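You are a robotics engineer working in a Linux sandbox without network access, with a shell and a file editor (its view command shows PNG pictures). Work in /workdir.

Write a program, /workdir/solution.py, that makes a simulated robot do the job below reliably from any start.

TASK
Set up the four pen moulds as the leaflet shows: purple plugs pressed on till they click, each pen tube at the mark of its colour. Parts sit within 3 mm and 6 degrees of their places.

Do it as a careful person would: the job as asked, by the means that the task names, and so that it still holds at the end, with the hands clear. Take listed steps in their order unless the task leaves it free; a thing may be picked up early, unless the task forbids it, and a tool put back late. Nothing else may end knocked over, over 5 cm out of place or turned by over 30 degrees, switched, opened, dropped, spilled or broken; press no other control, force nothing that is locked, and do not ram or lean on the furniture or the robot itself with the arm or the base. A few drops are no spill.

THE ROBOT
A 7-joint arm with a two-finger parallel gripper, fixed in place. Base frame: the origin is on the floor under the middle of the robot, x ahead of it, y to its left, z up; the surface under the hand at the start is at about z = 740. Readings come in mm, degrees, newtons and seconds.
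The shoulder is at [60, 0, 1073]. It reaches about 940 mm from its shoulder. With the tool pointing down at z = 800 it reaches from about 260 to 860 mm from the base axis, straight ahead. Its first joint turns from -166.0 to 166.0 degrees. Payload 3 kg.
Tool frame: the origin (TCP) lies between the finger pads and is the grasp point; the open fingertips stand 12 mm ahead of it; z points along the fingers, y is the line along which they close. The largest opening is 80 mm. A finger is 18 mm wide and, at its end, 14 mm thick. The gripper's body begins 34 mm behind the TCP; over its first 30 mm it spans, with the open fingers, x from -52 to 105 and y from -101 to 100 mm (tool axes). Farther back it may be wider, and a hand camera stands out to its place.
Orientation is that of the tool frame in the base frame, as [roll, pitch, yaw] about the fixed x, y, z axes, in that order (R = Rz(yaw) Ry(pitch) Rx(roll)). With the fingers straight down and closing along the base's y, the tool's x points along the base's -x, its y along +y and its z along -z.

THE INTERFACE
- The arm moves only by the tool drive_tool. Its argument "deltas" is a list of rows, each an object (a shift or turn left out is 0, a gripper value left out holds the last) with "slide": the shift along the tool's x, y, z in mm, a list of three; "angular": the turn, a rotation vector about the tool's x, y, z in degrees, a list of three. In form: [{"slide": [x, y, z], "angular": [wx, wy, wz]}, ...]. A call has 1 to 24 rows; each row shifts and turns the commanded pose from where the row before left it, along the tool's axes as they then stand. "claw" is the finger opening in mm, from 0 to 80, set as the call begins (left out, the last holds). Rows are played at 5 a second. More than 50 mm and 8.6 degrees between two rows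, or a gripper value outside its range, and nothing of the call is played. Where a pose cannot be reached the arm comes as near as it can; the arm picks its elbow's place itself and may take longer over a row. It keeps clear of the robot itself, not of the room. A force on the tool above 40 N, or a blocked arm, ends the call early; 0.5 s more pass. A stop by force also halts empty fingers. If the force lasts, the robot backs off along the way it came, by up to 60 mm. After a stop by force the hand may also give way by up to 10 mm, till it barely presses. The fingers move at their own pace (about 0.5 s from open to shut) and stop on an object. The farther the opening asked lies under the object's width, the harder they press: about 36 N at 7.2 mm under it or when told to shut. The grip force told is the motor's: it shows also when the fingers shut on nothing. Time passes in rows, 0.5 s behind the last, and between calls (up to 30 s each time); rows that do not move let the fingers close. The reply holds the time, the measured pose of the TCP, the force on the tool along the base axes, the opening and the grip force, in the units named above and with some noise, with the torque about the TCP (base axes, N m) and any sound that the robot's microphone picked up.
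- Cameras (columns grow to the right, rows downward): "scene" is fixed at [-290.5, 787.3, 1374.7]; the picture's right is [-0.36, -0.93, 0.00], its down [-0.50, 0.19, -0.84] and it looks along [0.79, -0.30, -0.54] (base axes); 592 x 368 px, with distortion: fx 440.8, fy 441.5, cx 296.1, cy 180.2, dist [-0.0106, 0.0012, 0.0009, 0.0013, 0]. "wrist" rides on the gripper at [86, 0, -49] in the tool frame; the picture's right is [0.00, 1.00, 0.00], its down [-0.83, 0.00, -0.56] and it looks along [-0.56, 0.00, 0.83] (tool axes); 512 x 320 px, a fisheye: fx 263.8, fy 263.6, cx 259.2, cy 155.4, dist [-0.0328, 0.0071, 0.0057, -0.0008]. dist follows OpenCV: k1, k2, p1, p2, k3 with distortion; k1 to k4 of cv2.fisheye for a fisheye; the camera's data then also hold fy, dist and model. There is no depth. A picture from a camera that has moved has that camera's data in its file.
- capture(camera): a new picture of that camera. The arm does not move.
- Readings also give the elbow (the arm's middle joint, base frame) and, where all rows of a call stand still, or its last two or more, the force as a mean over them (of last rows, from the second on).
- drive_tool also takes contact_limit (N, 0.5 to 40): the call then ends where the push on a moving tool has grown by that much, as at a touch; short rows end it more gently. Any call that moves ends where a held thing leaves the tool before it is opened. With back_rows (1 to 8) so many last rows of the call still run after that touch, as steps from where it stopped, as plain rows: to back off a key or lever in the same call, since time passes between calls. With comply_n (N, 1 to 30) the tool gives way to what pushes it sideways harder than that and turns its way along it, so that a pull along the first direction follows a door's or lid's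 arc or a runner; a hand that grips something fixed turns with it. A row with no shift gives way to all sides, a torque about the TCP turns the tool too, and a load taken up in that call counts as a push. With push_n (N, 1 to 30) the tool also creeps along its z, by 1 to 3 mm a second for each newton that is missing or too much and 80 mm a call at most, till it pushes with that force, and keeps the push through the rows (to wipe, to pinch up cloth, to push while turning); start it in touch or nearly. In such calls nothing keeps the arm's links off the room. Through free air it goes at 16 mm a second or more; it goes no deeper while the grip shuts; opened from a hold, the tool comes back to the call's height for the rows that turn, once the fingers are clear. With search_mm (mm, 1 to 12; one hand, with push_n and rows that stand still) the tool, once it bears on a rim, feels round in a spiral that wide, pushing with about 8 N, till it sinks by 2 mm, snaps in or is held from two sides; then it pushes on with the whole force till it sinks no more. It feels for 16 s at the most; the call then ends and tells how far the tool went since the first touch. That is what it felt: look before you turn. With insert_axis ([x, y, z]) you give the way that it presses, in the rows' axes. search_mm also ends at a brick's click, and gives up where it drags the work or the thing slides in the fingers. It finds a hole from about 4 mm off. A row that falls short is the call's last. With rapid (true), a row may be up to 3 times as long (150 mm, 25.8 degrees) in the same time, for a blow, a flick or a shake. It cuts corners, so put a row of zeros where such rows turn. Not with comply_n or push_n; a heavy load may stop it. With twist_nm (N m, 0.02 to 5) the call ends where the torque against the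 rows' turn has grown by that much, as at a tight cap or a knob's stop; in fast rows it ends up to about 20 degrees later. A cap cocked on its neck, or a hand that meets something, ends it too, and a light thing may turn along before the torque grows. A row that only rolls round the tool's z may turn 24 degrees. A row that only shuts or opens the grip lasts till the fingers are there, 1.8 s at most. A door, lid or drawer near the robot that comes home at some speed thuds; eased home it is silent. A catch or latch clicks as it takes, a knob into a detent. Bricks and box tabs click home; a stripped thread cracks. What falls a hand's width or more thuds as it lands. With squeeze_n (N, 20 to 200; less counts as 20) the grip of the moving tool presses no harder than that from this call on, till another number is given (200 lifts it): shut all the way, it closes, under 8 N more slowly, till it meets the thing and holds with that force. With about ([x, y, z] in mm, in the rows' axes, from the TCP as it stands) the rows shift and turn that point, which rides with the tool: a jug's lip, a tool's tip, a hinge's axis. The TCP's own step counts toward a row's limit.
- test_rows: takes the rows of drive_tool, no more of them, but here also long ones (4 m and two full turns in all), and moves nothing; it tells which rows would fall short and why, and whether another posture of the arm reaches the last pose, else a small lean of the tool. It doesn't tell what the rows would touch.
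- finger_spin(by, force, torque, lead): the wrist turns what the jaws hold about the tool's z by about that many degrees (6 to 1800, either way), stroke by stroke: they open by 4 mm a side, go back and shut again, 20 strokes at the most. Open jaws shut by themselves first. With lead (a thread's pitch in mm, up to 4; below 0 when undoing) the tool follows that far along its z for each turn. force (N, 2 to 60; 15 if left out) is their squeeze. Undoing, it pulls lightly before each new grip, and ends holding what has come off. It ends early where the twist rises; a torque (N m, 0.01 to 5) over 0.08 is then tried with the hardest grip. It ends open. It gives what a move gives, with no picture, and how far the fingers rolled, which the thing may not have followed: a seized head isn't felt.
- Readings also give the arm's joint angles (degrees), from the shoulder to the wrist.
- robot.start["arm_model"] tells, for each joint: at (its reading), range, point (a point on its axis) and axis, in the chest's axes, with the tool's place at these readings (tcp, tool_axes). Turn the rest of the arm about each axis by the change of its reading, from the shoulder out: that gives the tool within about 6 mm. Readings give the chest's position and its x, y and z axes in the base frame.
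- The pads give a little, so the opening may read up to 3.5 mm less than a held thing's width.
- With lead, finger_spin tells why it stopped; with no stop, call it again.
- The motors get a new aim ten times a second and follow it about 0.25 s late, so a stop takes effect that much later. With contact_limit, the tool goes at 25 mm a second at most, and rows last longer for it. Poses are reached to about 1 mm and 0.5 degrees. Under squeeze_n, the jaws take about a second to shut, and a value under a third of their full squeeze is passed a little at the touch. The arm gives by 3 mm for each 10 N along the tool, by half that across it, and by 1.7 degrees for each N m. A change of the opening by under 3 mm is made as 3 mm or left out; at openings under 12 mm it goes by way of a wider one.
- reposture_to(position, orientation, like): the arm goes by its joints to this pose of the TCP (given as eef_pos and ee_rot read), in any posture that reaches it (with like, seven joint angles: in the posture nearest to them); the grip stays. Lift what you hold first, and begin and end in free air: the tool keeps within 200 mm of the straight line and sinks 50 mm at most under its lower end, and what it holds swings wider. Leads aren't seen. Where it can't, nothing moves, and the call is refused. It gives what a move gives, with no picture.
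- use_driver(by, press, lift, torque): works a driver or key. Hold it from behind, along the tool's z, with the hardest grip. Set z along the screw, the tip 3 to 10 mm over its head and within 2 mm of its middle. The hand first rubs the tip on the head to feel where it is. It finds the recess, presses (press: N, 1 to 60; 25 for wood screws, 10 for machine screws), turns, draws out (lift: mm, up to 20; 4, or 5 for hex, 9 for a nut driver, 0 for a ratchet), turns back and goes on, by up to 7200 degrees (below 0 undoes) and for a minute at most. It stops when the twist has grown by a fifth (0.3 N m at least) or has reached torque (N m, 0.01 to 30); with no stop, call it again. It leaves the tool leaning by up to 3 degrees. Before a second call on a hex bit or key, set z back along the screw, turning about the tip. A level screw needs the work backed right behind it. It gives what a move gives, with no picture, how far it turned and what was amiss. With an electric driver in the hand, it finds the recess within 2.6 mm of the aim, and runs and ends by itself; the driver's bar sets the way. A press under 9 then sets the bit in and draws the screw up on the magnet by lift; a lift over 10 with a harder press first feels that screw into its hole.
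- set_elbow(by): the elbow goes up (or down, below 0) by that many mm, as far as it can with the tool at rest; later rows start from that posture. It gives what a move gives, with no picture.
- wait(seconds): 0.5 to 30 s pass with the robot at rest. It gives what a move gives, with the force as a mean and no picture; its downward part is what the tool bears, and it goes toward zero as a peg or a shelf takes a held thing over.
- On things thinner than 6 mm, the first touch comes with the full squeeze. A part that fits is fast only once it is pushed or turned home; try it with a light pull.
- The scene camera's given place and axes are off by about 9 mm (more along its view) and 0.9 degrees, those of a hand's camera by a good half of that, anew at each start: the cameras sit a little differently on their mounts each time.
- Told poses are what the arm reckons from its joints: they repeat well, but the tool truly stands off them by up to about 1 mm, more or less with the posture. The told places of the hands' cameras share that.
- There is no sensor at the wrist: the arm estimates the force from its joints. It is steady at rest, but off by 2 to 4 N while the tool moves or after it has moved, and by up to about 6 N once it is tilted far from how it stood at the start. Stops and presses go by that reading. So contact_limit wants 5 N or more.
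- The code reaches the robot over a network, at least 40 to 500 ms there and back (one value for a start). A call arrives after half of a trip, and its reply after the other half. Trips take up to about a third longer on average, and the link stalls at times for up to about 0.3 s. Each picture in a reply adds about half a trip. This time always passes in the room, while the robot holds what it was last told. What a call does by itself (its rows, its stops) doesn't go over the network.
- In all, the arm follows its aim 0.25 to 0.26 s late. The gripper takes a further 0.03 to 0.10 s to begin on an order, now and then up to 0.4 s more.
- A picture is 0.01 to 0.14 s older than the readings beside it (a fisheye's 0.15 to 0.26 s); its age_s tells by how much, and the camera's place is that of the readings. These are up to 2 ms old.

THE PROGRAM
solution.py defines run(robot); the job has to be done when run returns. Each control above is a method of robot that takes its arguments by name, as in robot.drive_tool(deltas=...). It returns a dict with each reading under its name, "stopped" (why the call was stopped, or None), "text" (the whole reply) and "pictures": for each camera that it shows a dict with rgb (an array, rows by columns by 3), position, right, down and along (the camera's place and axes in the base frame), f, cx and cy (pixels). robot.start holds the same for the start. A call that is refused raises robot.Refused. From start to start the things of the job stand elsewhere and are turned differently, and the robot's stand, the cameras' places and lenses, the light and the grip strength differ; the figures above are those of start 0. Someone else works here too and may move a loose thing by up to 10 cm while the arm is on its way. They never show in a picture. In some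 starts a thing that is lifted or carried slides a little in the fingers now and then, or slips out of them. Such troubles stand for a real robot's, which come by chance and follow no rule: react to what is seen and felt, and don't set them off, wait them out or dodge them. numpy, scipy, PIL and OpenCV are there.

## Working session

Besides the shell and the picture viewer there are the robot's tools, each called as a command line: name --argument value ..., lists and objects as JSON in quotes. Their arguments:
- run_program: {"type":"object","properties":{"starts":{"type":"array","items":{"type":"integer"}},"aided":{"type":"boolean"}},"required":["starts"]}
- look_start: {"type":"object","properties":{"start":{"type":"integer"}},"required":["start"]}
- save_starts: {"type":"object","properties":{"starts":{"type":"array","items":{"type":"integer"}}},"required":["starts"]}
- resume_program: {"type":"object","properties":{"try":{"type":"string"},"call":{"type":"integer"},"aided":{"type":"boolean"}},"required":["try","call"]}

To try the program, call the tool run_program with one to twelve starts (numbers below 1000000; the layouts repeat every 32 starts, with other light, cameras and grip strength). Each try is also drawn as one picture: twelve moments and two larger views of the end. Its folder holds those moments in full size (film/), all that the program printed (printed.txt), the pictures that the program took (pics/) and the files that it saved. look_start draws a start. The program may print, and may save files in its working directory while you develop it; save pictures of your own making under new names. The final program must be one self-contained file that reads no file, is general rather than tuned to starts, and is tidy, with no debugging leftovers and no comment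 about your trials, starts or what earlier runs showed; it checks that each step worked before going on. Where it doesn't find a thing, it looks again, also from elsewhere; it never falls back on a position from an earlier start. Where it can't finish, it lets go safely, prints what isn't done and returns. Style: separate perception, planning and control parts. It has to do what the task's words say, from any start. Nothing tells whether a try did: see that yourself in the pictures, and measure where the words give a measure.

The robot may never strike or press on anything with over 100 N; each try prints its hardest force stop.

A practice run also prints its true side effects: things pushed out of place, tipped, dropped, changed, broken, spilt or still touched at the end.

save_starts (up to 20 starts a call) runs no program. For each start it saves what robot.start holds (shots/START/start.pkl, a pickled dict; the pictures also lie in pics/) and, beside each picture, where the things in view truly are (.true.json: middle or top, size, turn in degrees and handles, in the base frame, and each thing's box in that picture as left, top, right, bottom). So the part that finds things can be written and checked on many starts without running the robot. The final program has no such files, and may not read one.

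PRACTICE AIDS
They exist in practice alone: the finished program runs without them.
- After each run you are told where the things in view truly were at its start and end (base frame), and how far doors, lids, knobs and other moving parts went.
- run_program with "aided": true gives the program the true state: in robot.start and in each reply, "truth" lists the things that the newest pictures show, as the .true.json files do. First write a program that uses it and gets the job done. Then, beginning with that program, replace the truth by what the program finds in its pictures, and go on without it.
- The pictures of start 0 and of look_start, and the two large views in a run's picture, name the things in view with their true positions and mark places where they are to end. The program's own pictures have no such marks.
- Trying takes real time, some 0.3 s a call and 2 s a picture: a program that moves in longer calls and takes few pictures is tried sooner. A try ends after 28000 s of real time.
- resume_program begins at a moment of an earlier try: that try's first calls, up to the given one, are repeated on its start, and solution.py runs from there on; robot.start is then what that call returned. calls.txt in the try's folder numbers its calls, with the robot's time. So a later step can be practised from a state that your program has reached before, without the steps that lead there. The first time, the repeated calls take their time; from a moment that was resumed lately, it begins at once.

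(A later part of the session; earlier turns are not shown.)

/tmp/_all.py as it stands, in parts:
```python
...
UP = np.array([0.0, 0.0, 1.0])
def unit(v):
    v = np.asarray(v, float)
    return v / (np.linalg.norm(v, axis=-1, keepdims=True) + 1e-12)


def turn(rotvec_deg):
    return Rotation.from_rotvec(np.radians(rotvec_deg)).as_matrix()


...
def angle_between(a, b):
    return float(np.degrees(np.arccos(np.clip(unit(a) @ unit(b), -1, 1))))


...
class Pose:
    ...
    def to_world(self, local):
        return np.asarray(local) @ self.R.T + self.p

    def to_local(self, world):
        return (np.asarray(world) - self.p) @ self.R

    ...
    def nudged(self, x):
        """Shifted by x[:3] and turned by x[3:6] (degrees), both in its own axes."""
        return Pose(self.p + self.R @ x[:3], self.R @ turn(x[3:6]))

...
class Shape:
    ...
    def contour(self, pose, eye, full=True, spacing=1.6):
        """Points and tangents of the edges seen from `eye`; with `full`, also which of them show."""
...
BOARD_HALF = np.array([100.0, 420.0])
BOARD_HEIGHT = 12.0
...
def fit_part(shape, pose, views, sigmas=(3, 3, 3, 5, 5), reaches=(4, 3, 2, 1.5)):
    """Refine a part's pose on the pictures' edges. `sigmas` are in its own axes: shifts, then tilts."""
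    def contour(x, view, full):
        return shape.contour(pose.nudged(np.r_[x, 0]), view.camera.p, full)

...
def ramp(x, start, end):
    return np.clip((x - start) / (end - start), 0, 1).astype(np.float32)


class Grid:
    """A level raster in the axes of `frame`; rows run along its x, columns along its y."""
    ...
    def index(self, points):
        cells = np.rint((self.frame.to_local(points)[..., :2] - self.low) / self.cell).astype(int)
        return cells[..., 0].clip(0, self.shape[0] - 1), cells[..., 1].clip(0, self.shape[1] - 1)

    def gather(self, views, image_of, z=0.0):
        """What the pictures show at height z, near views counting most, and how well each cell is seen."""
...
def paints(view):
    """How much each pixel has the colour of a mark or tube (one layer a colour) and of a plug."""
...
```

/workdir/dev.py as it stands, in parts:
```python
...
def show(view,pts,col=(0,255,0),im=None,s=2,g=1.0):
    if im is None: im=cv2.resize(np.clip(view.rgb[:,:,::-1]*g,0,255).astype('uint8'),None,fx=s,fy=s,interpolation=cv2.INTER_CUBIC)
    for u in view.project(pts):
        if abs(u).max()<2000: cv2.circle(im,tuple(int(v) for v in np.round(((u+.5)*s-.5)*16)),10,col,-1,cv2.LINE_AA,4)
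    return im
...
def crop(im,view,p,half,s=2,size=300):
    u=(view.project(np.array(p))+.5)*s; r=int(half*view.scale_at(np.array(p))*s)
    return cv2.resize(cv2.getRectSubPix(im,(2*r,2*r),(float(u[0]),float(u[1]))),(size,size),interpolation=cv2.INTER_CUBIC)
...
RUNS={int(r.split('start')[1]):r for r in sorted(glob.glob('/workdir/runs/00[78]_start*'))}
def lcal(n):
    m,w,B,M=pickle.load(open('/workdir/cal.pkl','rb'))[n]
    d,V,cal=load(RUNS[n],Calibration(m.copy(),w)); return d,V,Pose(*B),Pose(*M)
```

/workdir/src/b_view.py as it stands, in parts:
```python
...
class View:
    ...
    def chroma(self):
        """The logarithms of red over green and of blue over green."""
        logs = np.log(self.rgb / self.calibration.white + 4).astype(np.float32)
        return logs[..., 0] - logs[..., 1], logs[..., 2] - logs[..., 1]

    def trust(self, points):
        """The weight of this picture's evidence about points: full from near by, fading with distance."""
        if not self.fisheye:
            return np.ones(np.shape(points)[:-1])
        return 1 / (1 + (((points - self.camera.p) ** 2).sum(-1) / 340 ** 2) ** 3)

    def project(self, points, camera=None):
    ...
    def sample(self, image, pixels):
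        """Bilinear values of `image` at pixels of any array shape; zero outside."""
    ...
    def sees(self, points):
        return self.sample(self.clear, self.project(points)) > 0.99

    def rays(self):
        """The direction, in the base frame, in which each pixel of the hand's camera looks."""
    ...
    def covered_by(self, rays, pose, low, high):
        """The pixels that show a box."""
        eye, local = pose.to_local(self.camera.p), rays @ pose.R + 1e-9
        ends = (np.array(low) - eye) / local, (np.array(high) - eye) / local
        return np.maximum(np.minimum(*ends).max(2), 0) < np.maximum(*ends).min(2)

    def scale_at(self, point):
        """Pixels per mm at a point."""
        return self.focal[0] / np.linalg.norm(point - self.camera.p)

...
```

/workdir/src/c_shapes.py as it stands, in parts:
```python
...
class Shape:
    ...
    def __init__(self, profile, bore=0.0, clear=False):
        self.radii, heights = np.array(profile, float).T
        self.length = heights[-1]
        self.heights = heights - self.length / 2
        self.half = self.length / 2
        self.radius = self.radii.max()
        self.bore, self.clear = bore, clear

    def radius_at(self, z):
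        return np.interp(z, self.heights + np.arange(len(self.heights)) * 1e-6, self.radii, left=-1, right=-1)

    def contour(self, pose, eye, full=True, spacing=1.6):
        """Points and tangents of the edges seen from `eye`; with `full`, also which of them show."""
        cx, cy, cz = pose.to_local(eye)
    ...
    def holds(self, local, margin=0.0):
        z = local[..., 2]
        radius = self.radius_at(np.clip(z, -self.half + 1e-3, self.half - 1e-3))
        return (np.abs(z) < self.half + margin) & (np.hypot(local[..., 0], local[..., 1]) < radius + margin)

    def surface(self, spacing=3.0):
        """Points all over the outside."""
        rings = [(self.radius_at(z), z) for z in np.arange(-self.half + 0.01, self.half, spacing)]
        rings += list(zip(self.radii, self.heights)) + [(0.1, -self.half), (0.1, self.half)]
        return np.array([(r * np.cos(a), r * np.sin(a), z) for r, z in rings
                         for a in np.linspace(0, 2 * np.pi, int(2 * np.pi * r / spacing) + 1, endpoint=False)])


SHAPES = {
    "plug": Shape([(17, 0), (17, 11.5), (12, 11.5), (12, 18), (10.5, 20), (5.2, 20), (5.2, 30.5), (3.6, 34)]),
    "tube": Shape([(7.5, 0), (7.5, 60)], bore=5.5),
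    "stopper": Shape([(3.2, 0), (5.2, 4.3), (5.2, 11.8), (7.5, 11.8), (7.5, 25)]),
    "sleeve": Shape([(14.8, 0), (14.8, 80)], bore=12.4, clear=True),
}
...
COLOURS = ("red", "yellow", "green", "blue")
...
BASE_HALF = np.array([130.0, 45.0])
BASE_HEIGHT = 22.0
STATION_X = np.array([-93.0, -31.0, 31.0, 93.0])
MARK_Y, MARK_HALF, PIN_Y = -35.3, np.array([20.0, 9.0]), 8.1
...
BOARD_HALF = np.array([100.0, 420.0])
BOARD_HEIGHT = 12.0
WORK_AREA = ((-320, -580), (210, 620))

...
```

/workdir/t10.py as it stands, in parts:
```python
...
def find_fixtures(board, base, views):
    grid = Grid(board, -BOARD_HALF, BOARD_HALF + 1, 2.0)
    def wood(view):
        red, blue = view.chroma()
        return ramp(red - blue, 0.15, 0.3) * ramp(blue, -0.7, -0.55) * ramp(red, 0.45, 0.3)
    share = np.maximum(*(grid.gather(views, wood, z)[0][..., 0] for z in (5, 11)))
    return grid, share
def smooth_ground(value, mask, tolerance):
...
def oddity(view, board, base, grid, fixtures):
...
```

View /workdir/v/a.png

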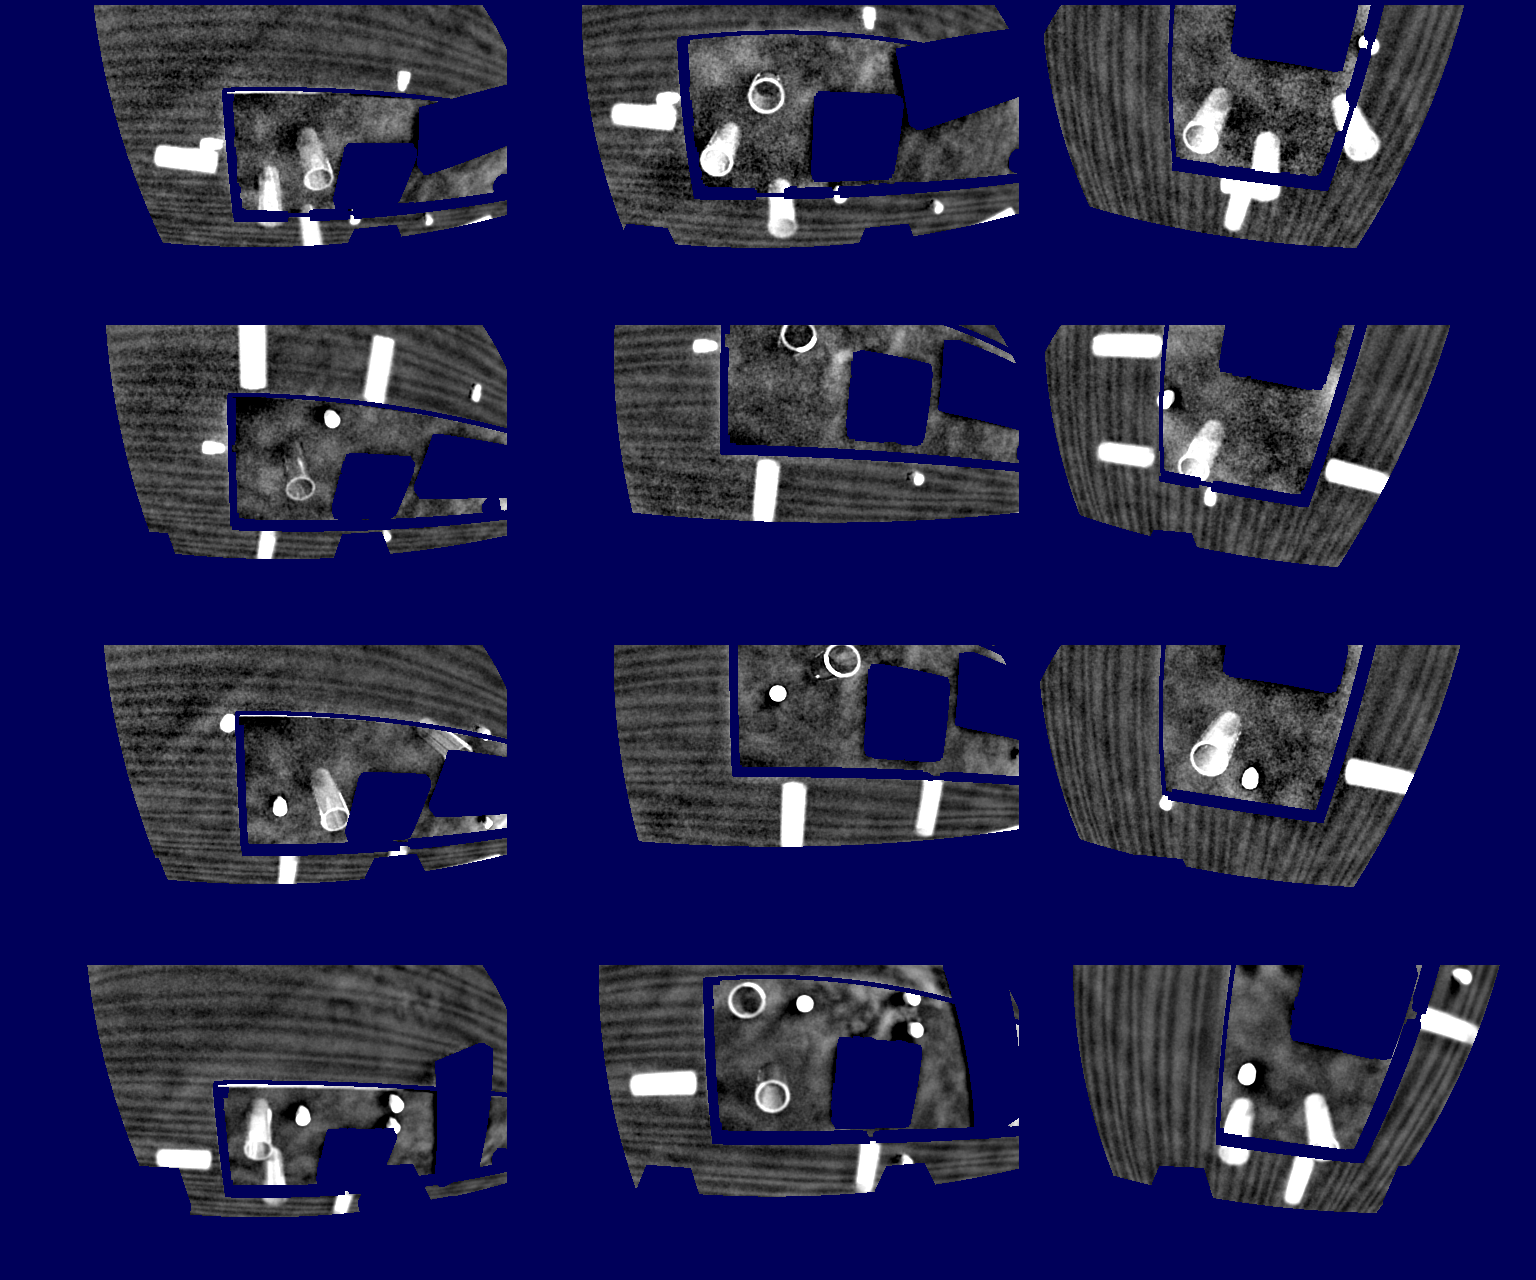

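```bash
cd /workdir && cat > t11.py <<'EOF'
from t10 import *
import t10
S={}
for n in sorted(RUNS):
    d,V,B,M=lcal(n); g,sh=find_fixtures(M,B,V[:11]); fx=cv2.dilate((sh>0.7).astype('uint8'),np.ones((3,3),'uint8'))>0; fx[:2]=fx[-2:]=0; fx[:,:2]=fx[:,-2:]=0
    for v in V[2:9]:
        o,k=oddity(v,M,B,g,fx); rays=v.rays(); ob=v.covered_by(rays, M, np.r_[-BOARD_HALF, -BOARD_HEIGHT], np.r_[BOARD_HALF, 0]).astype('float32')
        light=np.log(v.rgb.mean(2)+4); rel=sum(m*(light-smooth_ground(light,m*(o<2),0.08)) for m in (k*ob,k*(1-ob))).astype('float32'); r,b=v.chroma()
        for t in d['start']['truth']:
            if t['name'] in('top stopper','clear sleeve'):
                P=np.array(t['centre'])+np.random.randn(20,3)*(2 if t['name'][0]=='t' else 5)
                if v.trust(P).mean()<0.4: continue
                u=v.project(P); a=v.sample(np.dstack([k,ob,o,rel,b-r]).astype('float32'),u); a=a[a[:,0]>.99]
                for x in a: S.setdefault((t['name'],x[1]>.5),[]).append(x[2:])
for k,a in S.items(): print(k,len(a),'\n',np.percentile(a,[5,25,50,75,95],axis=0).T)
EOF
python3 t11.py
```

```text
('clear sleeve', np.False_) 1043 
 [[ 5.91  7.63  9.03  9.93 11.26]
 [-0.26 -0.09  0.01  0.13  0.28]
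 [-0.22 -0.12 -0.05 -0.01  0.04]]
('top stopper', np.True_) 1803 
 [[ 5.84 12.24 15.32 17.07 18.66]
 [ 0.48  0.99  1.24  1.38  1.51]
 [-0.17 -0.06 -0.02 -0.    0.03]]
('clear sleeve', np.True_) 2330 
 [[-0.65  1.69  3.94  5.96  8.22]
 [-0.04  0.15  0.32  0.49  0.67]
 [-0.11 -0.02  0.04  0.08  0.12]]
('top stopper', np.False_) 923 
 [[ 5.49  7.61  8.52  9.23 10.18]
 [-0.23  0.27  0.45  0.55  0.68]
 [-0.18 -0.07 -0.04 -0.01  0.03]]
```

```bash
cd /workdir && cat > src/d3_parts.py <<'EOF'


# ======================================================================================================
# Perception: the loose parts
# ======================================================================================================

@dataclass(eq=False)
class Part:
    kind: str
    pose: Pose
    colour: int = None      # a tube's colour, as the number of its station
    station: int = None     # where on the base it stands, once it does
    score: float = 0.0

    @property
    def shape(self):
        return SHAPES[self.kind]

    @property
    def tilt(self):
        return angle_between(self.pose.axis, UP)

    @property
    def layer(self):
        return self.colour if self.kind == "tube" else LAYER[self.kind]

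    def __str__(self):
        return f"{COLOURS[self.colour]} tube" if self.kind == "tube" else self.kind


LAYER = {"plug": 4, "stopper": 5, "sleeve": 6}
RESTING_TILTS = {"plug": (0, 28, 100, 120), "tube": (0, 80, 90), "stopper": (0, 62, 91, 120, 180),
                 "sleeve": (0, 81, 90)}


class Scene:
    """The board with its low wooden fixtures, the base, and the parts."""

    def __init__(self, board, base, views):
        self.board, self.base, self.parts = board, base, []
        self.grid = Grid(board, -BOARD_HALF, BOARD_HALF + 1, 2.0)

        def wood(view):
            red, blue = view.chroma()
            return ramp(red - blue, 0.15, 0.3) * ramp(blue, -0.7, -0.55) * ramp(red, 0.45, 0.3)

        share = np.maximum(*(self.grid.gather(views, wood, z)[0][..., 0] for z in (5, FIXTURE_HEIGHT - 1)))
        wooden = np.pad(share[3:-3, 3:-3] > 0.62, 3)
        self.fixtures = ndimage.binary_dilation(ndimage.binary_fill_holes(wooden))

    @property
    def table(self):
        return self.board.p[2] - BOARD_HEIGHT

    def ground(self, points):
        """The height of what a part could rest on, under each point."""
        on_board = (np.abs(self.board.to_local(points)[..., :2]) < BOARD_HALF).all(-1)
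        height = self.table + on_board * (BOARD_HEIGHT + FIXTURE_HEIGHT * self.fixtures[self.grid.index(points)])
        top = self.base.p[2] - (points - self.base.p)[..., :2] @ self.base.axis[:2] / self.base.axis[2]
        local = self.base.to_local(np.concatenate([points[..., :2], top[..., None]], -1))
        return np.where((np.abs(local[..., :2]) < BASE_HALF).all(-1), top, height)

    def settled(self, shape, middles, R):
        """The middles, raised or lowered till parts with the axes R touch the ground."""
        points = middles[..., None, :] + shape.feelers @ R.T
        return middles + (self.ground(points) - points[..., 2]).max(-1)[..., None] * UP

    def pin(self, station):
        """The foot of a station's pin, with the base's axes."""
        return self.base.nudged(np.array([STATION_X[station], PIN_Y, 0, 0, 0, 0]))

    def stack(self, station):
        return {part.kind: part for part in self.parts if part.station == station}

    def evidence(self, view):
        """Per pixel and layer, how much it looks like that sort of part, and whether that can be told."""
        if "evidence" not in view.cache:
            view.cache["evidence"] = self._evidence(view)
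        return view.cache["evidence"]

    def _evidence(self, view):
        rays, eye = view.rays(), view.camera.p

        def hit(z):
            return eye + rays * ((self.board.p[2] + z - eye[2]) / np.minimum(rays[..., 2], -0.05))[..., None]

        marks = view.covered_by(rays, self.base, (-BASE_HALF[0], MARK_Y - MARK_HALF[1] - 2, -1),
                                (BASE_HALF[0], MARK_Y + MARK_HALF[1] + 2, 1))
        free = (view.clear > 0) & (paints(view).max(2) < 0.3)
        free &= ~view.covered_by(rays, self.base, np.r_[-BASE_HALF - 2, -BASE_HEIGHT], np.r_[BASE_HALF + 2, 1])
        for z in (0, FIXTURE_HEIGHT / 2, FIXTURE_HEIGHT):
            free &= ~self.fixtures[self.grid.index(hit(z))]
        on_board = view.covered_by(rays, self.board, np.r_[-BOARD_HALF, -BOARD_HEIGHT], np.r_[BOARD_HALF, 0])
        spot = self.board.to_local(hit(-BOARD_HEIGHT))[..., :2]
        on_table = ~on_board & (spot > WORK_AREA[0]).all(2) & (spot < WORK_AREA[1]).all(2)
        on_board, on_table = (ndimage.binary_erosion(mask & free, iterations=2) for mask in (on_board, on_table))

        red, blue = view.chroma()
        light = np.log(view.rgb.mean(2) + 4)
        lighter = light - ground_value(light, on_board, 0.08)
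        greyer = ramp(blue - red - ground_value(blue - red, on_table, 0.06), 0.12, 0.3)
        paler = light - ground_value(light, on_table & (greyer < 0.1), 0.15)
        neutral = ramp(np.abs(blue - red), 0.3, 0.18)
        stopper = np.where(on_board, ramp(lighter, 0.55, 0.9) * neutral, greyer * ramp(paler, 0.05, 0.35))
        sleeve = np.where(on_board, ramp(lighter, 0.04, 0.28) * ramp(lighter, 1.2, 0.8) * neutral,
                          greyer * ramp(paler, 0.6, 0.3))
        known = np.dstack([view.clear * ~marks] * 4 + [view.clear] + [on_board | on_table] * 2).astype(np.float32)
        return np.dstack([paints(view), stopper, sleeve]).astype(np.float32) * known, known


def ground_value(value, mask, tolerance):
    """The slowly changing value of the ground inside `mask`, unmoved by things that rise above it."""
    weight = mask.astype(np.float32)
    for sigma in (12, 7, 5, 5):
        total, share = (cv2.GaussianBlur(cv2.resize(image.astype(np.float32), None, fx=0.25, fy=0.25,
                                                    interpolation=cv2.INTER_AREA), (0, 0), sigma)
                        for image in (weight * value, weight))
        ground = cv2.resize(total / (share + 1e-6), value.shape[::-1])
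        rise = (value - ground) / tolerance
        weight = mask / (1 + np.where(rise > 0, rise, rise / 3) ** 2) ** 2
    return ground


def silhouette(view, part, grow=1.5):
    """The pixels that a part covers."""
    mask = np.zeros(view.clear.shape, np.uint8)
    if view.camera.to_local(part.pose.p)[2] > 0:
        points = part.shape.surface(8.0)
        hull = cv2.convexHull(view.project(part.pose.to_world(points + grow * unit(points))).astype(np.int32))
        cv2.fillConvexPoly(mask, hull, 1)
    return mask > 0


class Finder:
    """Searches a set of pictures for one sort of part; what other parts cover is left out."""

    def __init__(self, scene, views, kind, layer, others):
        self.scene, self.views, self.shape, self.kind = scene, views, SHAPES[kind], kind
        self.images = {view: np.dstack([image[..., layer] for image in scene.evidence(view)]) for view in views}
        for part in others:
            self.leave_out(part)

    def leave_out(self, part):
        for view, image in self.images.items():
            if not part.shape.clear or self.kind == "sleeve":
                image[silhouette(view, part)] = 0

    def scores(self, middles, axes):
        """For many poses, how well the evidence fills the outline and ends there: 1 is perfect."""
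        shape = self.shape
        heights = np.linspace(-0.8, 0.8, 4) * shape.half
        widths = np.array([shape.radius_at(np.linspace(z - 3, z + 3, 5)).max() + 3.5 for z in heights])
        total, weight = np.zeros(len(middles)), np.zeros(len(middles))
        for view, image in self.images.items():
            trust = view.trust(middles)
            use = np.flatnonzero((trust > 0.15) & view.sees(middles))
            if not len(use):
                continue
            middle, axis = middles[use, None], axes[use, None]
            sight = unit(middle - view.camera.p)
            across = unit(np.cross(axis, sight) + 1e-6)
            third = np.cross(across, axis)
            inside = middle + shape.probes[:, :1] * across + shape.probes[:, 1:2] * third + shape.probes[:, 2:] * axis
            beside = [middle + heights[:, None] * axis + side * widths[:, None] * across for side in (-1, 1)]
            ends = [middle + side * (shape.half * axis + (3.5 + radius * np.abs((axis * sight).sum(2, keepdims=True)))
                                     * np.cross(sight, across))
                    for side, radius in ((-1, shape.radii[0]), (1, shape.radii[-1]))]
            values = view.sample(image, view.project(np.concatenate([inside, *beside, *ends], 1)))
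            fill, rim = values[:, :len(shape.probes)].mean(1), values[:, len(shape.probes):].mean(1)
            total[use] += trust[use] * (fill[:, 0] - fill[:, 1] * 0.8 * rim[:, 0] / (rim[:, 1] + 0.1))
            weight[use] += trust[use] * fill[:, 1]
        return total / (weight + 0.25 * min(len(self.views) / 4, 1))

    def score(self, pose):
        return float(self.scores(pose.p[None], pose.axis[None])[0])

    def guesses(self, area, count, tilts=None):
        """The likeliest resting poses in an area of the board's frame, apart from each other."""
        scene, shape = self.scene, self.shape
        grid = Grid(scene.board, *area, 3.0)
        levels = np.linspace(-8, 0.8 * shape.length, 7)
        seen = np.array([grid.gather(self.views, self.images.get, z)[0] for z in levels])
        seen = seen[..., 0] / (seen[..., 1] + 0.15)
        found = []
        for tilt in tilts or RESTING_TILTS[self.kind]:
            rise = abs(np.cos(np.radians(tilt))) * shape.length + np.sin(np.radians(tilt)) * 1.6 * shape.radius
            likely = ndimage.gaussian_filter(seen[levels < max(rise - 6, 3)].mean(0), 0.45 * shape.radius / grid.cell)
            peaks = ndimage.maximum_filter(likely, int(shape.length / grid.cell))
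            rank = np.where((likely > 0.12) & (likely > 0.8 * peaks), likely / (peaks + 0.3), 0).ravel()
            cells = np.argsort(-rank)[:min(np.count_nonzero(rank), 90 * count)]
            spots = grid.points().reshape(-1, 3)[cells]
            for heading in np.arange(0, 180 if tilt == 90 else 360, 15.0) if 0 < tilt < 180 else [0]:
                R = turn(heading * UP) @ turn([0, tilt, 0])
                middles = scene.settled(shape, spots, R)
                scores = self.scores(middles, np.tile(R[:, 2], (len(middles), 1)))
                found += [(score, Pose(p, R)) for score, p in zip(scores, middles) if score > 0.15]
        best = []
        for _, pose in sorted(found, key=lambda item: -item[0])[:6000]:
            near = [other for other in best if np.linalg.norm(other.p - pose.p) < 0.6 * shape.length]
            if len(near) < 3 and all(np.linalg.norm(other.p - pose.p) > 1.5 * shape.radius
                                     or 60 < angle_between(other.axis, pose.axis) < 120 + 60 * (not shape.bore)
                                     for other in near):
                best.append(pose)
                if len(best) == 3 * count:
                    break
        return best

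    def refine(self, pose, slack=3.0):
        """Fit a pose on the edges, and lay it flat or upright where it nearly is. Gives it with its score."""
        shape = self.shape
        views = [view for view in self.views if view.trust(pose.p) > 0.3 and view.sees(pose.p)]
        views = sorted(views, key=lambda view: -view.trust(pose.p))[:7]
        if not views:
            return pose, 0.0
        reaches = tuple(r * max(views[0].scale_at(pose.p), 1) ** 0.7 for r in (slack + 1, 3, 2, 1.5))
        pose, fit = fit_part(shape, pose, views, (slack,) * 3 + (2 * slack,) * 2, reaches)
        tilt = angle_between(pose.axis, UP)
        for resting in (0, 180, RESTING_TILTS[self.kind][2]):
            if abs(tilt - resting) < 100 / shape.length + 1.5:
                R = turn(np.degrees(np.arctan2(pose.axis[1], pose.axis[0])) * UP) @ turn([0, resting, 0])
                middle = self.scene.settled(shape, pose.p, R)
                if abs(middle[2] - pose.p[2]) < 3:
                    sigmas = (0.3, 2, 2, 3, 0) if 0 < resting < 180 else (2, 2, 0.3, 0, 0)
                    pose, fit = fit_part(shape, Pose(middle, R), views, sigmas, reaches[-2:])
        floating = abs(self.scene.settled(shape, pose.p, pose.R)[2] - pose.p[2])
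        return pose, self.score(pose) * (0.4 + fit.support) / (1 + (floating / 12) ** 2)


def overlap(a, b):
    return b.shape.holds(b.pose.to_local(a.pose.to_world(a.shape.surface(6.0))), -1.5).mean() > 0.03


def find_loose(scene, views, kind, colour, count, others, area=WORK_AREA):
    """Up to `count` loose parts of one sort, the surest first, that do not overlap `others`."""
    blank = Part(kind, None, colour)
    finder = Finder(scene, views, kind, blank.layer, others)
    candidates = [Part(kind, pose, colour, None, score)
                  for pose, score in map(finder.refine, finder.guesses(area, count + 1))]
    found = []
    for part in sorted(candidates, key=lambda part: -part.score):
        if len(found) < count and part.score > LEAST_SCORE and not any(overlap(part, b) for b in others + found):
            found.append(part)
    return found


LEAST_SCORE = 0.15
EOF
python3 - <<'EOF'
s=open('src/c_shapes.py').read()
s=s.replace('''        self.bore, self.clear = bore, clear
''','''        self.bore, self.clear = bore, clear
        around = np.radians(np.arange(0, 360, 45) + 22.5)
        rims = [(r, z) for r, z in zip(self.radii, self.heights)] + [(self.radius_at(0), 0)]
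        self.feelers = np.array([(r * np.cos(a), r * np.sin(a), z) for r, z in rims for a in around - around[0]])
        self.probes = np.array([((self.radius_at(z) - 1.5) * np.cos(a), (self.radius_at(z) - 1.5) * np.sin(a), z)
                                for z in np.linspace(-0.9, 0.9, 4) * self.half for a in around])
''')
s=s.replace("BOARD_HEIGHT = 12.0\n","BOARD_HEIGHT = FIXTURE_HEIGHT = 12.0\n")
open('src/c_shapes.py','w').write(s)
EOF
cat > t12.py <<'EOF'
from dev import *
NAME={'plug':'foot plug','tube':'pen tube','stopper':'top stopper','sleeve':'clear sleeve'}
for n in map(int,sys.argv[1:]) if sys.argv[1:] else sorted(RUNS):
    d,V,B,M=lcal(n); t=time.time(); V=V[:11]; M.p[2]+=0.7
    sc=Scene(M,B,V); T=d['start']['truth']; out=[]
    for kind,col,cnt in [('plug',None,4)]+[('tube',k,1) for k in range(4)]+[('stopper',None,4),('sleeve',None,4)]:
        F=find_loose(sc,V,kind,col,cnt+1,sc.parts); sc.parts+=F[:cnt]
        o=''
        for i,p in enumerate(F):
            tt=min((x for x in T if x['name']==NAME[kind]),key=lambda x:np.linalg.norm(x['centre']-p.pose.p)); e=np.linalg.norm(tt['centre']-p.pose.p); dt=abs(p.tilt-tt['tilt'])
            o+=(' |' if i==cnt else ' ')+'%.2f'%p.score+('' if e<2.5 and dt<5 else '(e%.0f t%.0f/%d)'%(e,p.tilt,tt['tilt']))
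        out.append(kind[:2]+o)
    print(n,'%.0fs'%(time.time()-t),' '.join(out),flush=True)
    pickle.dump([(p.kind,p.colour,p.pose.p,p.pose.R) for p in sc.parts],open(f'/tmp/parts{n}.pkl','wb'))
EOF
python3 t12.py 1 2 7 8 10 13 > /tmp/a.txt & python3 t12.py 16 19 20 25 27 30 31; wait; cat /tmp/a.txt
```

```text
16 8s pl 1.02 0.90 0.88 0.88(e113 t0/0) tu 0.70 tu 0.51(e12 t0/0) |0.43 tu 0.76 tu 0.78 st 1.09 0.93 0.76 0.62(e4 t178/0) |0.52(e68 t120/0) sl 0.88 0.76 0.58 0.54 |0.54(e25 t90/90)
19 7s pl 0.97 0.96 0.93 0.91(e120 t0/0) tu 0.68 tu 0.56(e11 t0/0) |0.45 tu 0.69 tu 0.65 st 0.98 0.92(e4 t113/91) 0.60(e4 t60/91) 0.40(e209 t120/0) |0.40(e4 t180/0) sl 0.67 0.63(e3 t85/90) 0.59 0.59 |0.32(e492 t82/0)
20 8s pl 0.91 0.90 0.90(e92 t0/0) 0.51(e6 t31/0) tu 0.74 tu 0.61(e3 t90/90) |0.42(e11 t90/90) tu 0.76 tu 0.68 st 1.02 0.99 0.99 0.70 sl 0.60 0.57 0.44 0.26
25 8s pl 0.95(e57 t0/0) 0.91 0.89 0.87 tu 0.72 tu 0.61(e8 t1/0) |0.52 tu 0.54(e9 t0/0) |0.37 tu 0.76 st 0.89 0.79 0.77 0.75 |0.48(e132 t91/0) sl 0.34 0.34(e3 t0/0) 0.31 0.27 |0.24(e251 t77/0)
27 8s pl 0.97 0.94(e74 t0/0) 0.93 0.93 tu 0.75 tu 0.53 |0.41(e12 t90/90) tu 0.75 tu 0.61 st 0.74 0.62 0.57(e6 t60/0) 0.52(e2 t121/91) |0.31(e25 t91/0) sl 0.92 0.68 0.56(e5 t88/90) 0.49(e25 t90/90) |0.39
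30 8s pl 0.87 0.86 0.83(e61 t0/0) 0.79 tu 0.56 tu 0.52(e12 t0/0) tu 0.64 tu 0.66(e3 t90/90) |0.48(e16 t90/90) st 0.92 0.83 0.69 0.66 |0.50(e156 t121/0) sl 0.55 0.36(e13 t0/0) 0.25 0.18(e235 t85/0) |0.15(e523 t90/0)
31 8s pl 0.93(e105 t0/0) 0.90 0.88 0.88 tu 0.59(e10 t90/90) |0.37(e22 t90/90) tu 0.80 |0.42(e9 t1/0) tu 0.78 tu 0.75 st 1.00 0.85 0.57(e225 t91/0) 0.46(e211 t117/0) |0.44(e196 t121/0) sl 0.81 0.75 0.62 0.59 |0.18(e302 t90/90)
1 8s pl 0.94 0.92(e66 t0/0) 0.91 0.89 tu 0.61 |0.34(e12 t0/0) tu 0.44(e12 t5/0) |0.25(e29 t80/0) tu 0.67 tu 0.54 st 0.99 0.89 0.80 0.67(e122 t60/0) |0.39(e4 t123/0) sl 0.88 0.74 0.71 0.61 |0.23(e646 t87/90)
2 7s pl 0.93(e123 t0/0) 0.88 0.86 0.83 tu 0.60 tu 0.66 |0.45(e14 t90/90) tu 0.72 tu 0.61 st 1.03 0.69(e4 t116/91) 0.64(e47 t115/0) 0.59(e4 t60/91) |0.52(e100 t122/0) sl 0.45 0.41 0.34(e36 t0/90) 0.25(e207 t92/0)
7 7s pl 0.97 0.94 0.84(e57 t0/0) 0.56(e6 t32/0) tu 0.47(e5 t1/0) tu 0.49(e3 t90/90) tu 0.63 tu 0.57 st 1.15 0.93 0.80 0.56(e5 t174/0) sl 0.76 0.64 0.56 0.52
8 8s pl 0.90 0.89 0.87 0.85(e143 t0/0) tu 0.75 tu 0.53(e8 t0/0) tu 0.67 tu 0.65(e3 t90/90) |0.48(e15 t90/90) st 0.83 0.73(e5 t118/91) 0.60 0.54(e4 t180/0) |0.31(e135 t120/0) sl 0.85 0.83 0.73 0.49(e23 t90/90) |0.49(e26 t90/90)
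10 8s pl 0.94 0.85(e105 t0/0) 0.82 0.52(e7 t34/0) tu 0.59 tu 0.42(e5 t78/90) |0.23 tu 0.58 tu 0.48 st 1.04 1.00 0.61 0.54(e190 t121/0) |0.53(e3 t58/91) sl 0.80 0.58(e6 t89/90) 0.56 0.45(e21 t90/90) |0.42
13 8s pl 0.93(e65 t0/0) 0.92 0.92 0.83 tu 0.66 tu 0.42(e9 t0/0) tu 0.74 tu 0.50 st 1.05 0.74(e7 t118/91) 0.63(e5 t116/91) 0.51(e160 t121/91) |0.50(e104 t120/91) sl 0.52 0.45 0.43(e2 t79/90) 0.36 |0.24(e428 t77/0)
```

```bash
cd /workdir && cat > t13.py <<'EOF'
from dev import *
ims=[]
for n in map(int,sys.argv[1:]):
    d,V,B,M=lcal(n); V=V[:11]; M.p[2]+=0.7; sc=Scene(M,B,V)
    g=Grid(M,(-200,-560),(200,560),1.5)
    im=g.gather(V,lambda v:v.rgb,3)[0][:,:,::-1]*1.3
    fx=sc.fixtures[sc.grid.index(g.points())]; im[fx&~ndimage.binary_erosion(fx)]=(0,255,0)
    e=g.gather(V,lambda v:sc.evidence(v)[0][...,5:7],3)[0]; e=np.dstack([e[...,1],e[...,0],e[...,0]])*255
    ims+=[np.clip(x,0,255).astype('uint8')[::-1,::-1] for x in (im,e)]
grid(ims,2)
EOF
python3 t13.py 1 7 31 13
```

```text
(no output)
```

View /workdir/v/a.png

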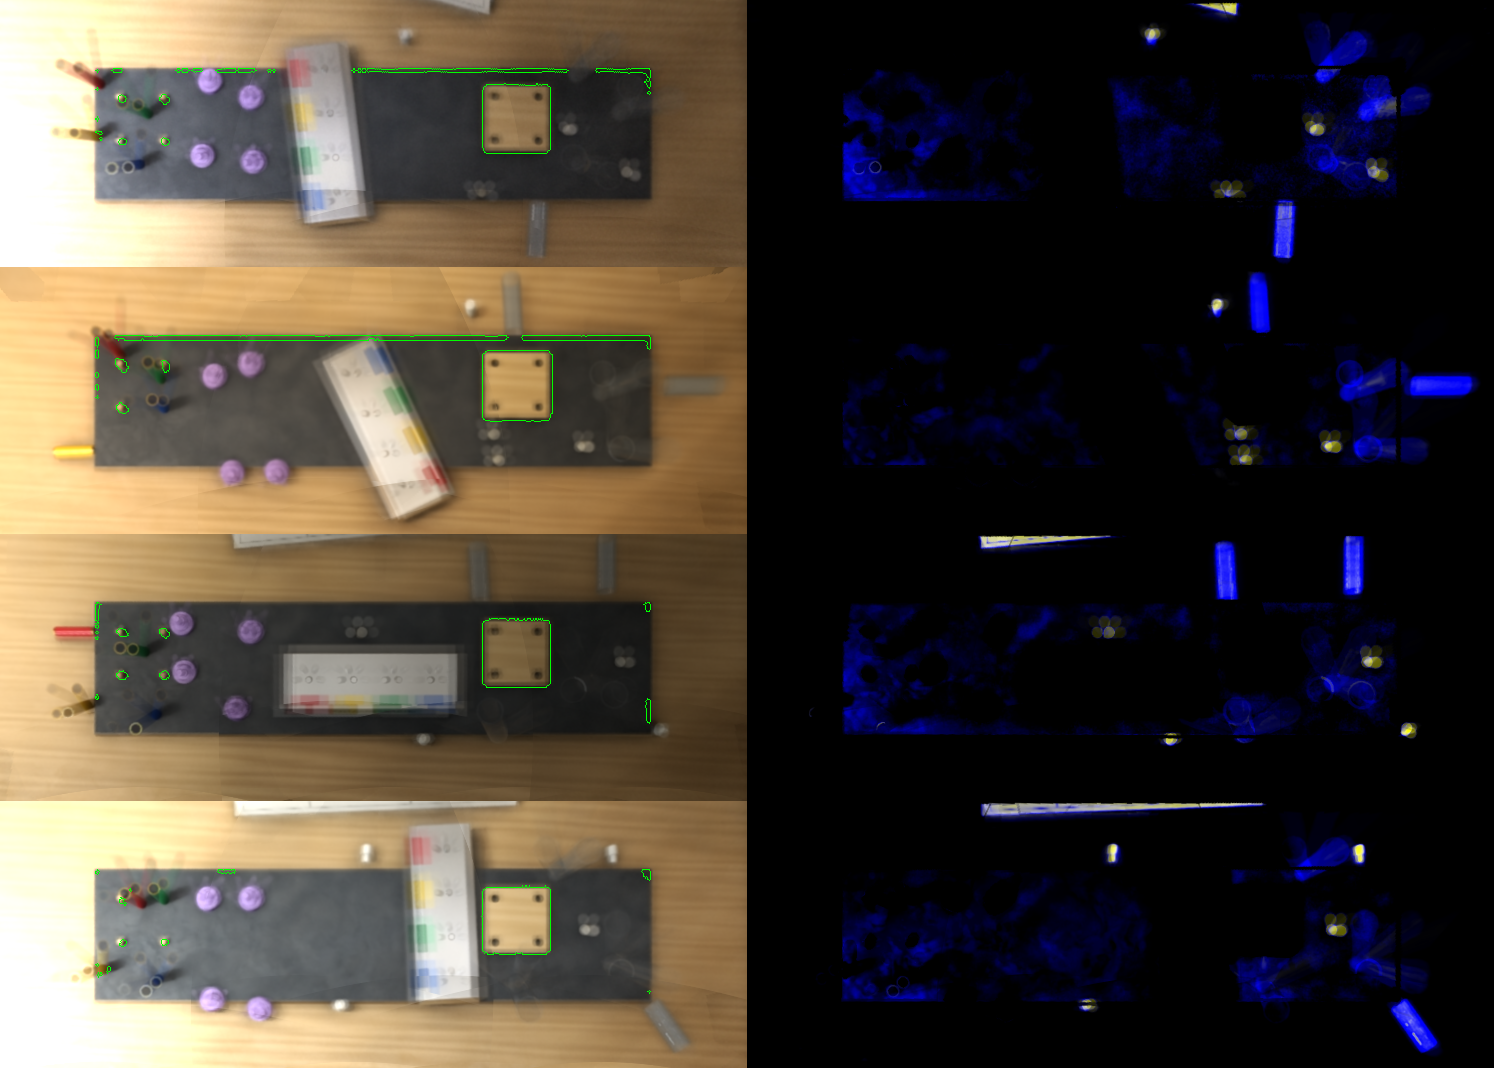

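```bash
cd /workdir && python3 - <<'EOF'
s=open('src/d3_parts.py').read()
a=s.index("        def wood(view):"); b=s.index("    @property\n    def table")
s=s[:a]+'''        def wood(view):
            red, blue = view.chroma()
            plain = 1 - ramp(paints(view).max(2), 0.05, 0.3)
            return np.dstack([ramp(red - blue, 0.15, 0.3) * plain, plain])

        low, high = (self.grid.gather(views, wood, z)[0] for z in (2, FIXTURE_HEIGHT - 3))
        wooden = np.minimum(low[..., 0] / (low[..., 1] + 0.1), high[..., 0] / (high[..., 1] + 0.1)) > 0.5
        wooden = ndimage.binary_fill_holes(np.pad(wooden[3:-3, 3:-3], 3))
        self.blocks = ndimage.binary_opening(wooden, np.ones((12, 12)))
        self.fixtures = ndimage.binary_dilation(wooden)

'''+s[b:]
s=s.replace("FIXTURE_HEIGHT * self.fixtures[self.grid.index(points)]","FIXTURE_HEIGHT * self.blocks[self.grid.index(points)]")
a=s.index("    def settled("); b=s.index("    def pin(")
s=s[:a]+'''    def settled(self, shape, middles, R):
        """The middles, moved up or down till the lowest spot of parts with the axes R is on the ground."""
        feelers = shape.feelers @ R.T
        lowest = feelers[feelers[:, 2] < feelers[:, 2].min() + 1.5]
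        spot = np.r_[lowest[:, :2].mean(0), lowest[:, 2].min()]
        return middles + (self.ground(middles + spot) - middles[..., 2] - spot[2])[..., None] * UP

    def leaning(self, shape, middles, R):
        """Whether parts that stand on their lowest spot also touch a step of the ground."""
        points = middles[..., None, :] + shape.feelers @ R.T
        ground = self.ground(points)
        raised = ground > points[..., 2].min(-1, keepdims=True) + 6
        return np.abs(np.where(raised, points[..., 2] - ground, np.inf).min(-1)) < 4

'''+s[b:]
s=s.replace('''RESTING_TILTS = {"plug": (0, 28, 100, 120), "tube": (0, 80, 90), "stopper": (0, 62, 91, 120, 180),
                 "sleeve": (0, 81, 90)}''','''RESTING_TILTS = {"plug": (0, 120), "tube": (0, 90), "stopper": (0, 91, 180), "sleeve": (0, 90)}
LEANING_TILTS = {"plug": (22, 33, 95), "tube": (75,), "stopper": (60, 120), "sleeve": (79,)}''')
s=s.replace('''        on_table = ~on_board & (spot > WORK_AREA[0]).all(2) & (spot < WORK_AREA[1]).all(2)
        on_board, on_table = (ndimage.binary_erosion(mask & free, iterations=2) for mask in (on_board, on_table))

        red, blue = view.chroma()
        light = np.log(view.rgb.mean(2) + 4)
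''','''        red, blue = view.chroma()
        light = np.log(view.rgb.mean(2) + 4)
        pale = free & ~on_board & (blue - red > -0.25) & (light > np.median(light[free]) + 0.15)
        patches, count = ndimage.label(ndimage.binary_opening(pale, iterations=2))
        footprint = ((hit(0) - eye) ** 2).sum(2) / view.focal.prod()
        clutter = (np.r_[0, ndimage.sum(footprint, patches, np.arange(count) + 1)] > 7000)[patches]
        on_table = ~on_board & (spot > WORK_AREA[0]).all(2) & (spot < WORK_AREA[1]).all(2)
        on_table &= ~ndimage.binary_dilation(clutter, iterations=4)
        on_board, on_table = (ndimage.binary_erosion(mask & free, iterations=2) for mask in (on_board, on_table))

''')
s=s.replace("for tilt in tilts or RESTING_TILTS[self.kind]:","for tilt in RESTING_TILTS[self.kind] + LEANING_TILTS[self.kind]:").replace(", tilts=None","")
s=s.replace('''                scores = self.scores(middles, np.tile(R[:, 2], (len(middles), 1)))
''','''                if tilt in LEANING_TILTS[self.kind]:
                    middles = middles[scene.leaning(shape, middles, R)]
                scores = self.scores(middles, np.tile(R[:, 2], (len(middles), 1)))
''')
a=s.index("        tilt = angle_between(pose.axis, UP)\n        for resting"); b=s.index("def overlap(")
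s=s[:a]+'''        tilt, belief = angle_between(pose.axis, UP), 0.6
        if self.scene.leaning(shape, pose.p, pose.R):
            belief = 0.85
        for resting in RESTING_TILTS[self.kind]:
            if abs(tilt - resting) < 130 / shape.length + 1.5:
                R = turn(np.degrees(np.arctan2(pose.axis[1], pose.axis[0])) * UP) @ turn([0, resting, 0])
                middle = self.scene.settled(shape, pose.p, R)
                if abs(middle[2] - pose.p[2]) < 3.5:
                    sigmas = (0.3, 2, 2, 3, 0) if 0 < resting < 180 else (2, 2, 0.3, 0, 0)
                    pose, fit = fit_part(shape, Pose(middle, R), views, sigmas, reaches[-2:])
                    belief = 0.9 if resting == 180 else 1.0
        self.last = (self.score(pose), fit.support, belief)
        return pose, self.score(pose) * (0.4 + fit.support) * belief


'''+s[b:]
open('src/d3_parts.py','w').write(s)
s=open('src/c_shapes.py').read()
s=s.replace("+ [(self.radius_at(0), 0)]","+ [(self.radius_at(z), z) for z in np.arange(8 - self.half, self.half, 8)]")
s=s.replace("        rims = [(r, z) for r, z in zip(self.radii, self.heights)] + [","        rims = list(zip(self.radii, self.heights))\n        rims += [")
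open('src/c_shapes.py','w').write(s)
EOF
python3 t12.py 1 2 7 8 10 13 > /tmp/a.txt & python3 t12.py 16 19 20 25 27 30 31; wait; cat /tmp/a.txt
```

```text
16 7s pl 1.02 0.90 0.88 0.88(e113 t0/0) tu 0.70 tu 0.88 tu 0.76 tu 0.79 st 1.09 0.93 0.76 0.52(e68 t0/0) |0.34(e88 t91/0) sl 0.88 0.76 0.59 0.54 |0.54(e25 t90/90)
19 7s pl 0.96 0.96 0.93 0.91(e120 t0/0) tu 0.68 tu 0.86 |0.19 tu 0.69 tu 0.65 st 0.96 0.96 0.80 0.75 |0.41 sl 0.82 0.68 0.59 0.59 |0.17(e494 t0/0)
20 7s pl 0.91 0.90 0.90(e92 t0/0) 0.83 tu 0.74 tu 0.61(e3 t90/90) |0.42(e11 t90/90) tu 0.76 tu 0.68 st 1.02 0.99 0.99 0.71 sl 0.61 0.57 0.44 0.27
25 7s pl 0.95(e57 t0/0) 0.91 0.89 0.87 tu 0.72 tu 1.06 tu 0.74 tu 0.76 st 0.89 0.82 0.77 0.75 |0.31(e90 t0/0) sl 0.34 0.34(e3 t0/0) 0.31 0.27
27 8s pl 0.97 0.94(e74 t0/0) 0.93 0.93 tu 0.75 tu 0.53 |0.41(e12 t90/90) tu 0.75 tu 0.61 st 0.74 0.62 0.57 0.45(e5 t2/0) |0.35(e18 t180/0) sl 0.92 0.69 0.49(e25 t90/90) 0.42(e5 t88/90) |0.39
30 8s pl 0.87 0.86 0.83(e61 t0/0) 0.79 tu 0.56 tu 0.73 tu 0.64 tu 0.66(e4 t90/90) |0.66(e3 t90/90) st 0.92 0.83 0.69 0.69 |0.46(e152 t0/0) sl 0.55 0.46 0.44 0.18(e217 t0/0)
31 8s pl 0.93(e105 t0/0) 0.90 0.88 0.88 tu 0.68 |0.59(e10 t90/90) tu 0.80 tu 0.78 tu 0.75 st 1.00 0.84 0.66 0.66 |0.48(e225 t91/0) sl 0.81 0.75 0.62 0.59 |0.55(e24 t90/90)
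1 8s pl 0.94 0.92(e66 t0/0) 0.91 0.89 tu 0.55 tu 0.64 tu 0.67 tu 0.54 st 0.99 0.89 0.80 0.52(e125 t91/0) |0.36 sl 0.88 0.74 0.73 0.61 |0.45(e26 t90/90)
2 7s pl 0.93(e123 t0/0) 0.88 0.86 0.83 tu 0.60 tu 0.66 |0.47(e10 t90/90) tu 0.72 tu 0.61 st 1.03 0.75 0.63 0.41(e5 t171/0) |0.31(e10 t97/0) sl 0.45 0.41 0.34(e36 t0/90)
7 7s pl 0.84(e57 t0/0) 0.82 0.81 0.81 tu 0.72 tu 0.49(e3 t90/90) |0.32(e12 t90/90) tu 0.63 tu 0.57 st 1.15 0.93 0.81 0.43(e5 t180/0) sl 0.76 0.64 0.56 0.52 |0.49(e23 t90/90)
8 7s pl 0.90 0.89 0.87 0.85(e143 t0/0) tu 0.75 tu 0.82 tu 0.67 tu 0.65(e3 t90/90) |0.48(e15 t90/90) st 0.83 0.63 0.60 0.48(e4 t180/0) |0.34(e136 t91/0) sl 0.85 0.83 0.73 0.49(e23 t90/90) |0.49(e26 t90/90)
10 7s pl 0.94 0.86 0.85(e105 t0/0) 0.82 tu 0.59 tu 0.54(e4 t90/90) |0.41(e11 t90/90) tu 0.58 tu 0.48 st 1.07 1.00 0.62 0.61 |0.29(e16 t180/0) sl 0.80 0.58 0.45(e21 t90/90) 0.43(e7 t88/90) |0.42
13 7s pl 0.93(e65 t0/0) 0.92 0.83 0.78 tu 0.66 tu 0.67 tu 0.74 tu 0.50 st 1.05 0.63 0.57(e3 t91/91) 0.48 |0.24(e203 t0/91) sl 0.52 0.45 0.39(e1 t83/90) 0.36 |0.16(e522 t90/0)
```

```bash
cd /workdir && python3 - <<'EOF'
s=open('src/d3_parts.py').read()
s=s.replace('''    def leaning(self, shape, middles, R):
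        """Whether parts that stand on their lowest spot also touch a step of the ground."""
        points = middles[..., None, :] + shape.feelers @ R.T
        ground = self.ground(points)
        raised = ground > points[..., 2].min(-1, keepdims=True) + 6
        return np.abs(np.where(raised, points[..., 2] - ground, np.inf).min(-1)) < 4
''','''    def over_step(self, shape, middles, R, slack=0.0):
        """How far parts, shrunk by `slack`, clear ground that is higher than their lowest spot."""
        points = middles[..., None, :] + (shape.feelers - slack * unit(shape.feelers)) @ R.T
        ground = self.ground(points)
        raised = ground > points[..., 2].min(-1, keepdims=True) + 4
        return np.where(raised, points[..., 2] - ground, np.inf).min(-1)
''')
s=s.replace('''                if tilt in LEANING_TILTS[self.kind]:
                    middles = middles[scene.leaning(shape, middles, R)]
''','''                middles = middles[scene.over_step(shape, middles, R, 2.5) > -3]
                if tilt in LEANING_TILTS[self.kind]:
                    middles = middles[scene.over_step(shape, middles, R) < 4]
''')
s=s.replace('''        if self.scene.leaning(shape, pose.p, pose.R):
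''','''        if abs(self.scene.over_step(shape, pose.p, pose.R)) < 4:
''')
s=s.replace("b.pose.to_local(a.pose.to_world(a.shape.surface(6.0))), -1.5).mean() > 0.03","b.pose.to_local(a.pose.to_world(a.shape.probes * (0.7, 0.7, 1))), -0.5).any()")
s=s.replace("rim = values[:, :len(shape.probes)].mean(1), values[:, len(shape.probes):].mean(1)","rim = values[:, :len(shape.probes)].mean(1), values[:, len(shape.probes):].mean(1)").replace("[inside, *beside, *ends]","[inside, *beside, *ends, *ends]")
open('src/d3_parts.py','w').write(s)
EOF
cat > t14.py <<'EOF'
from dev import *
NAME={'plug':'foot plug','tube':'pen tube','stopper':'top stopper','sleeve':'clear sleeve'}
ims=[]
for a in sys.argv[1:]:
    n,kind,i=a.split(','); n=int(n)
    d,V,B,M=lcal(n); V=V[:11]; M.p[2]+=0.7; sc=Scene(M,B,V)
    if i[0]=='t': p=np.array(eval(i[1:].replace(':',',')),float); P=None
    else:
        P=find_loose(sc,V,kind,None,5,[])[int(i)]; p=P.pose.p; print(a,M.to_local(p),P.tilt)
    W=sorted([v for v in V if v.sees(p)],key=lambda v:-v.trust(p))[:4]
    for v in (W*4)[:4]:
        pts=np.zeros((0,3))
        if P: pts,_,s=P.shape.contour(P.pose,v.camera.p,spacing=4); pts=pts[s]
        ims.append(crop(show(v,pts,s=3,g=1.3),v,p,55,s=3,size=190))
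        e,k=sc.evidence(v); L=LAYER[kind]; e=np.dstack([(1-k[...,L])*90,e[...,L]*255,e[...,L]*255]).astype('uint8')
        ims.append(crop(e,v,p,55,s=1,size=190))
grid(ims,8)
EOF
python3 t14.py 1,stopper,t749:-200:752 1,stopper,3 16,stopper,3 31,stopper,4 2,sleeve,t746:-455:755 30,sleeve,t873:83:792 27,sleeve,t908:235:754
```

```text
1,stopper,3 [ 195.1  -162.36   -4.29] 90.99999895640296
16,stopper,3 [ 165.15 -193.07    0.5 ] 0.00011459665254114654
31,stopper,4 [191.58 193.91  -4.26] 90.99986844494904
```

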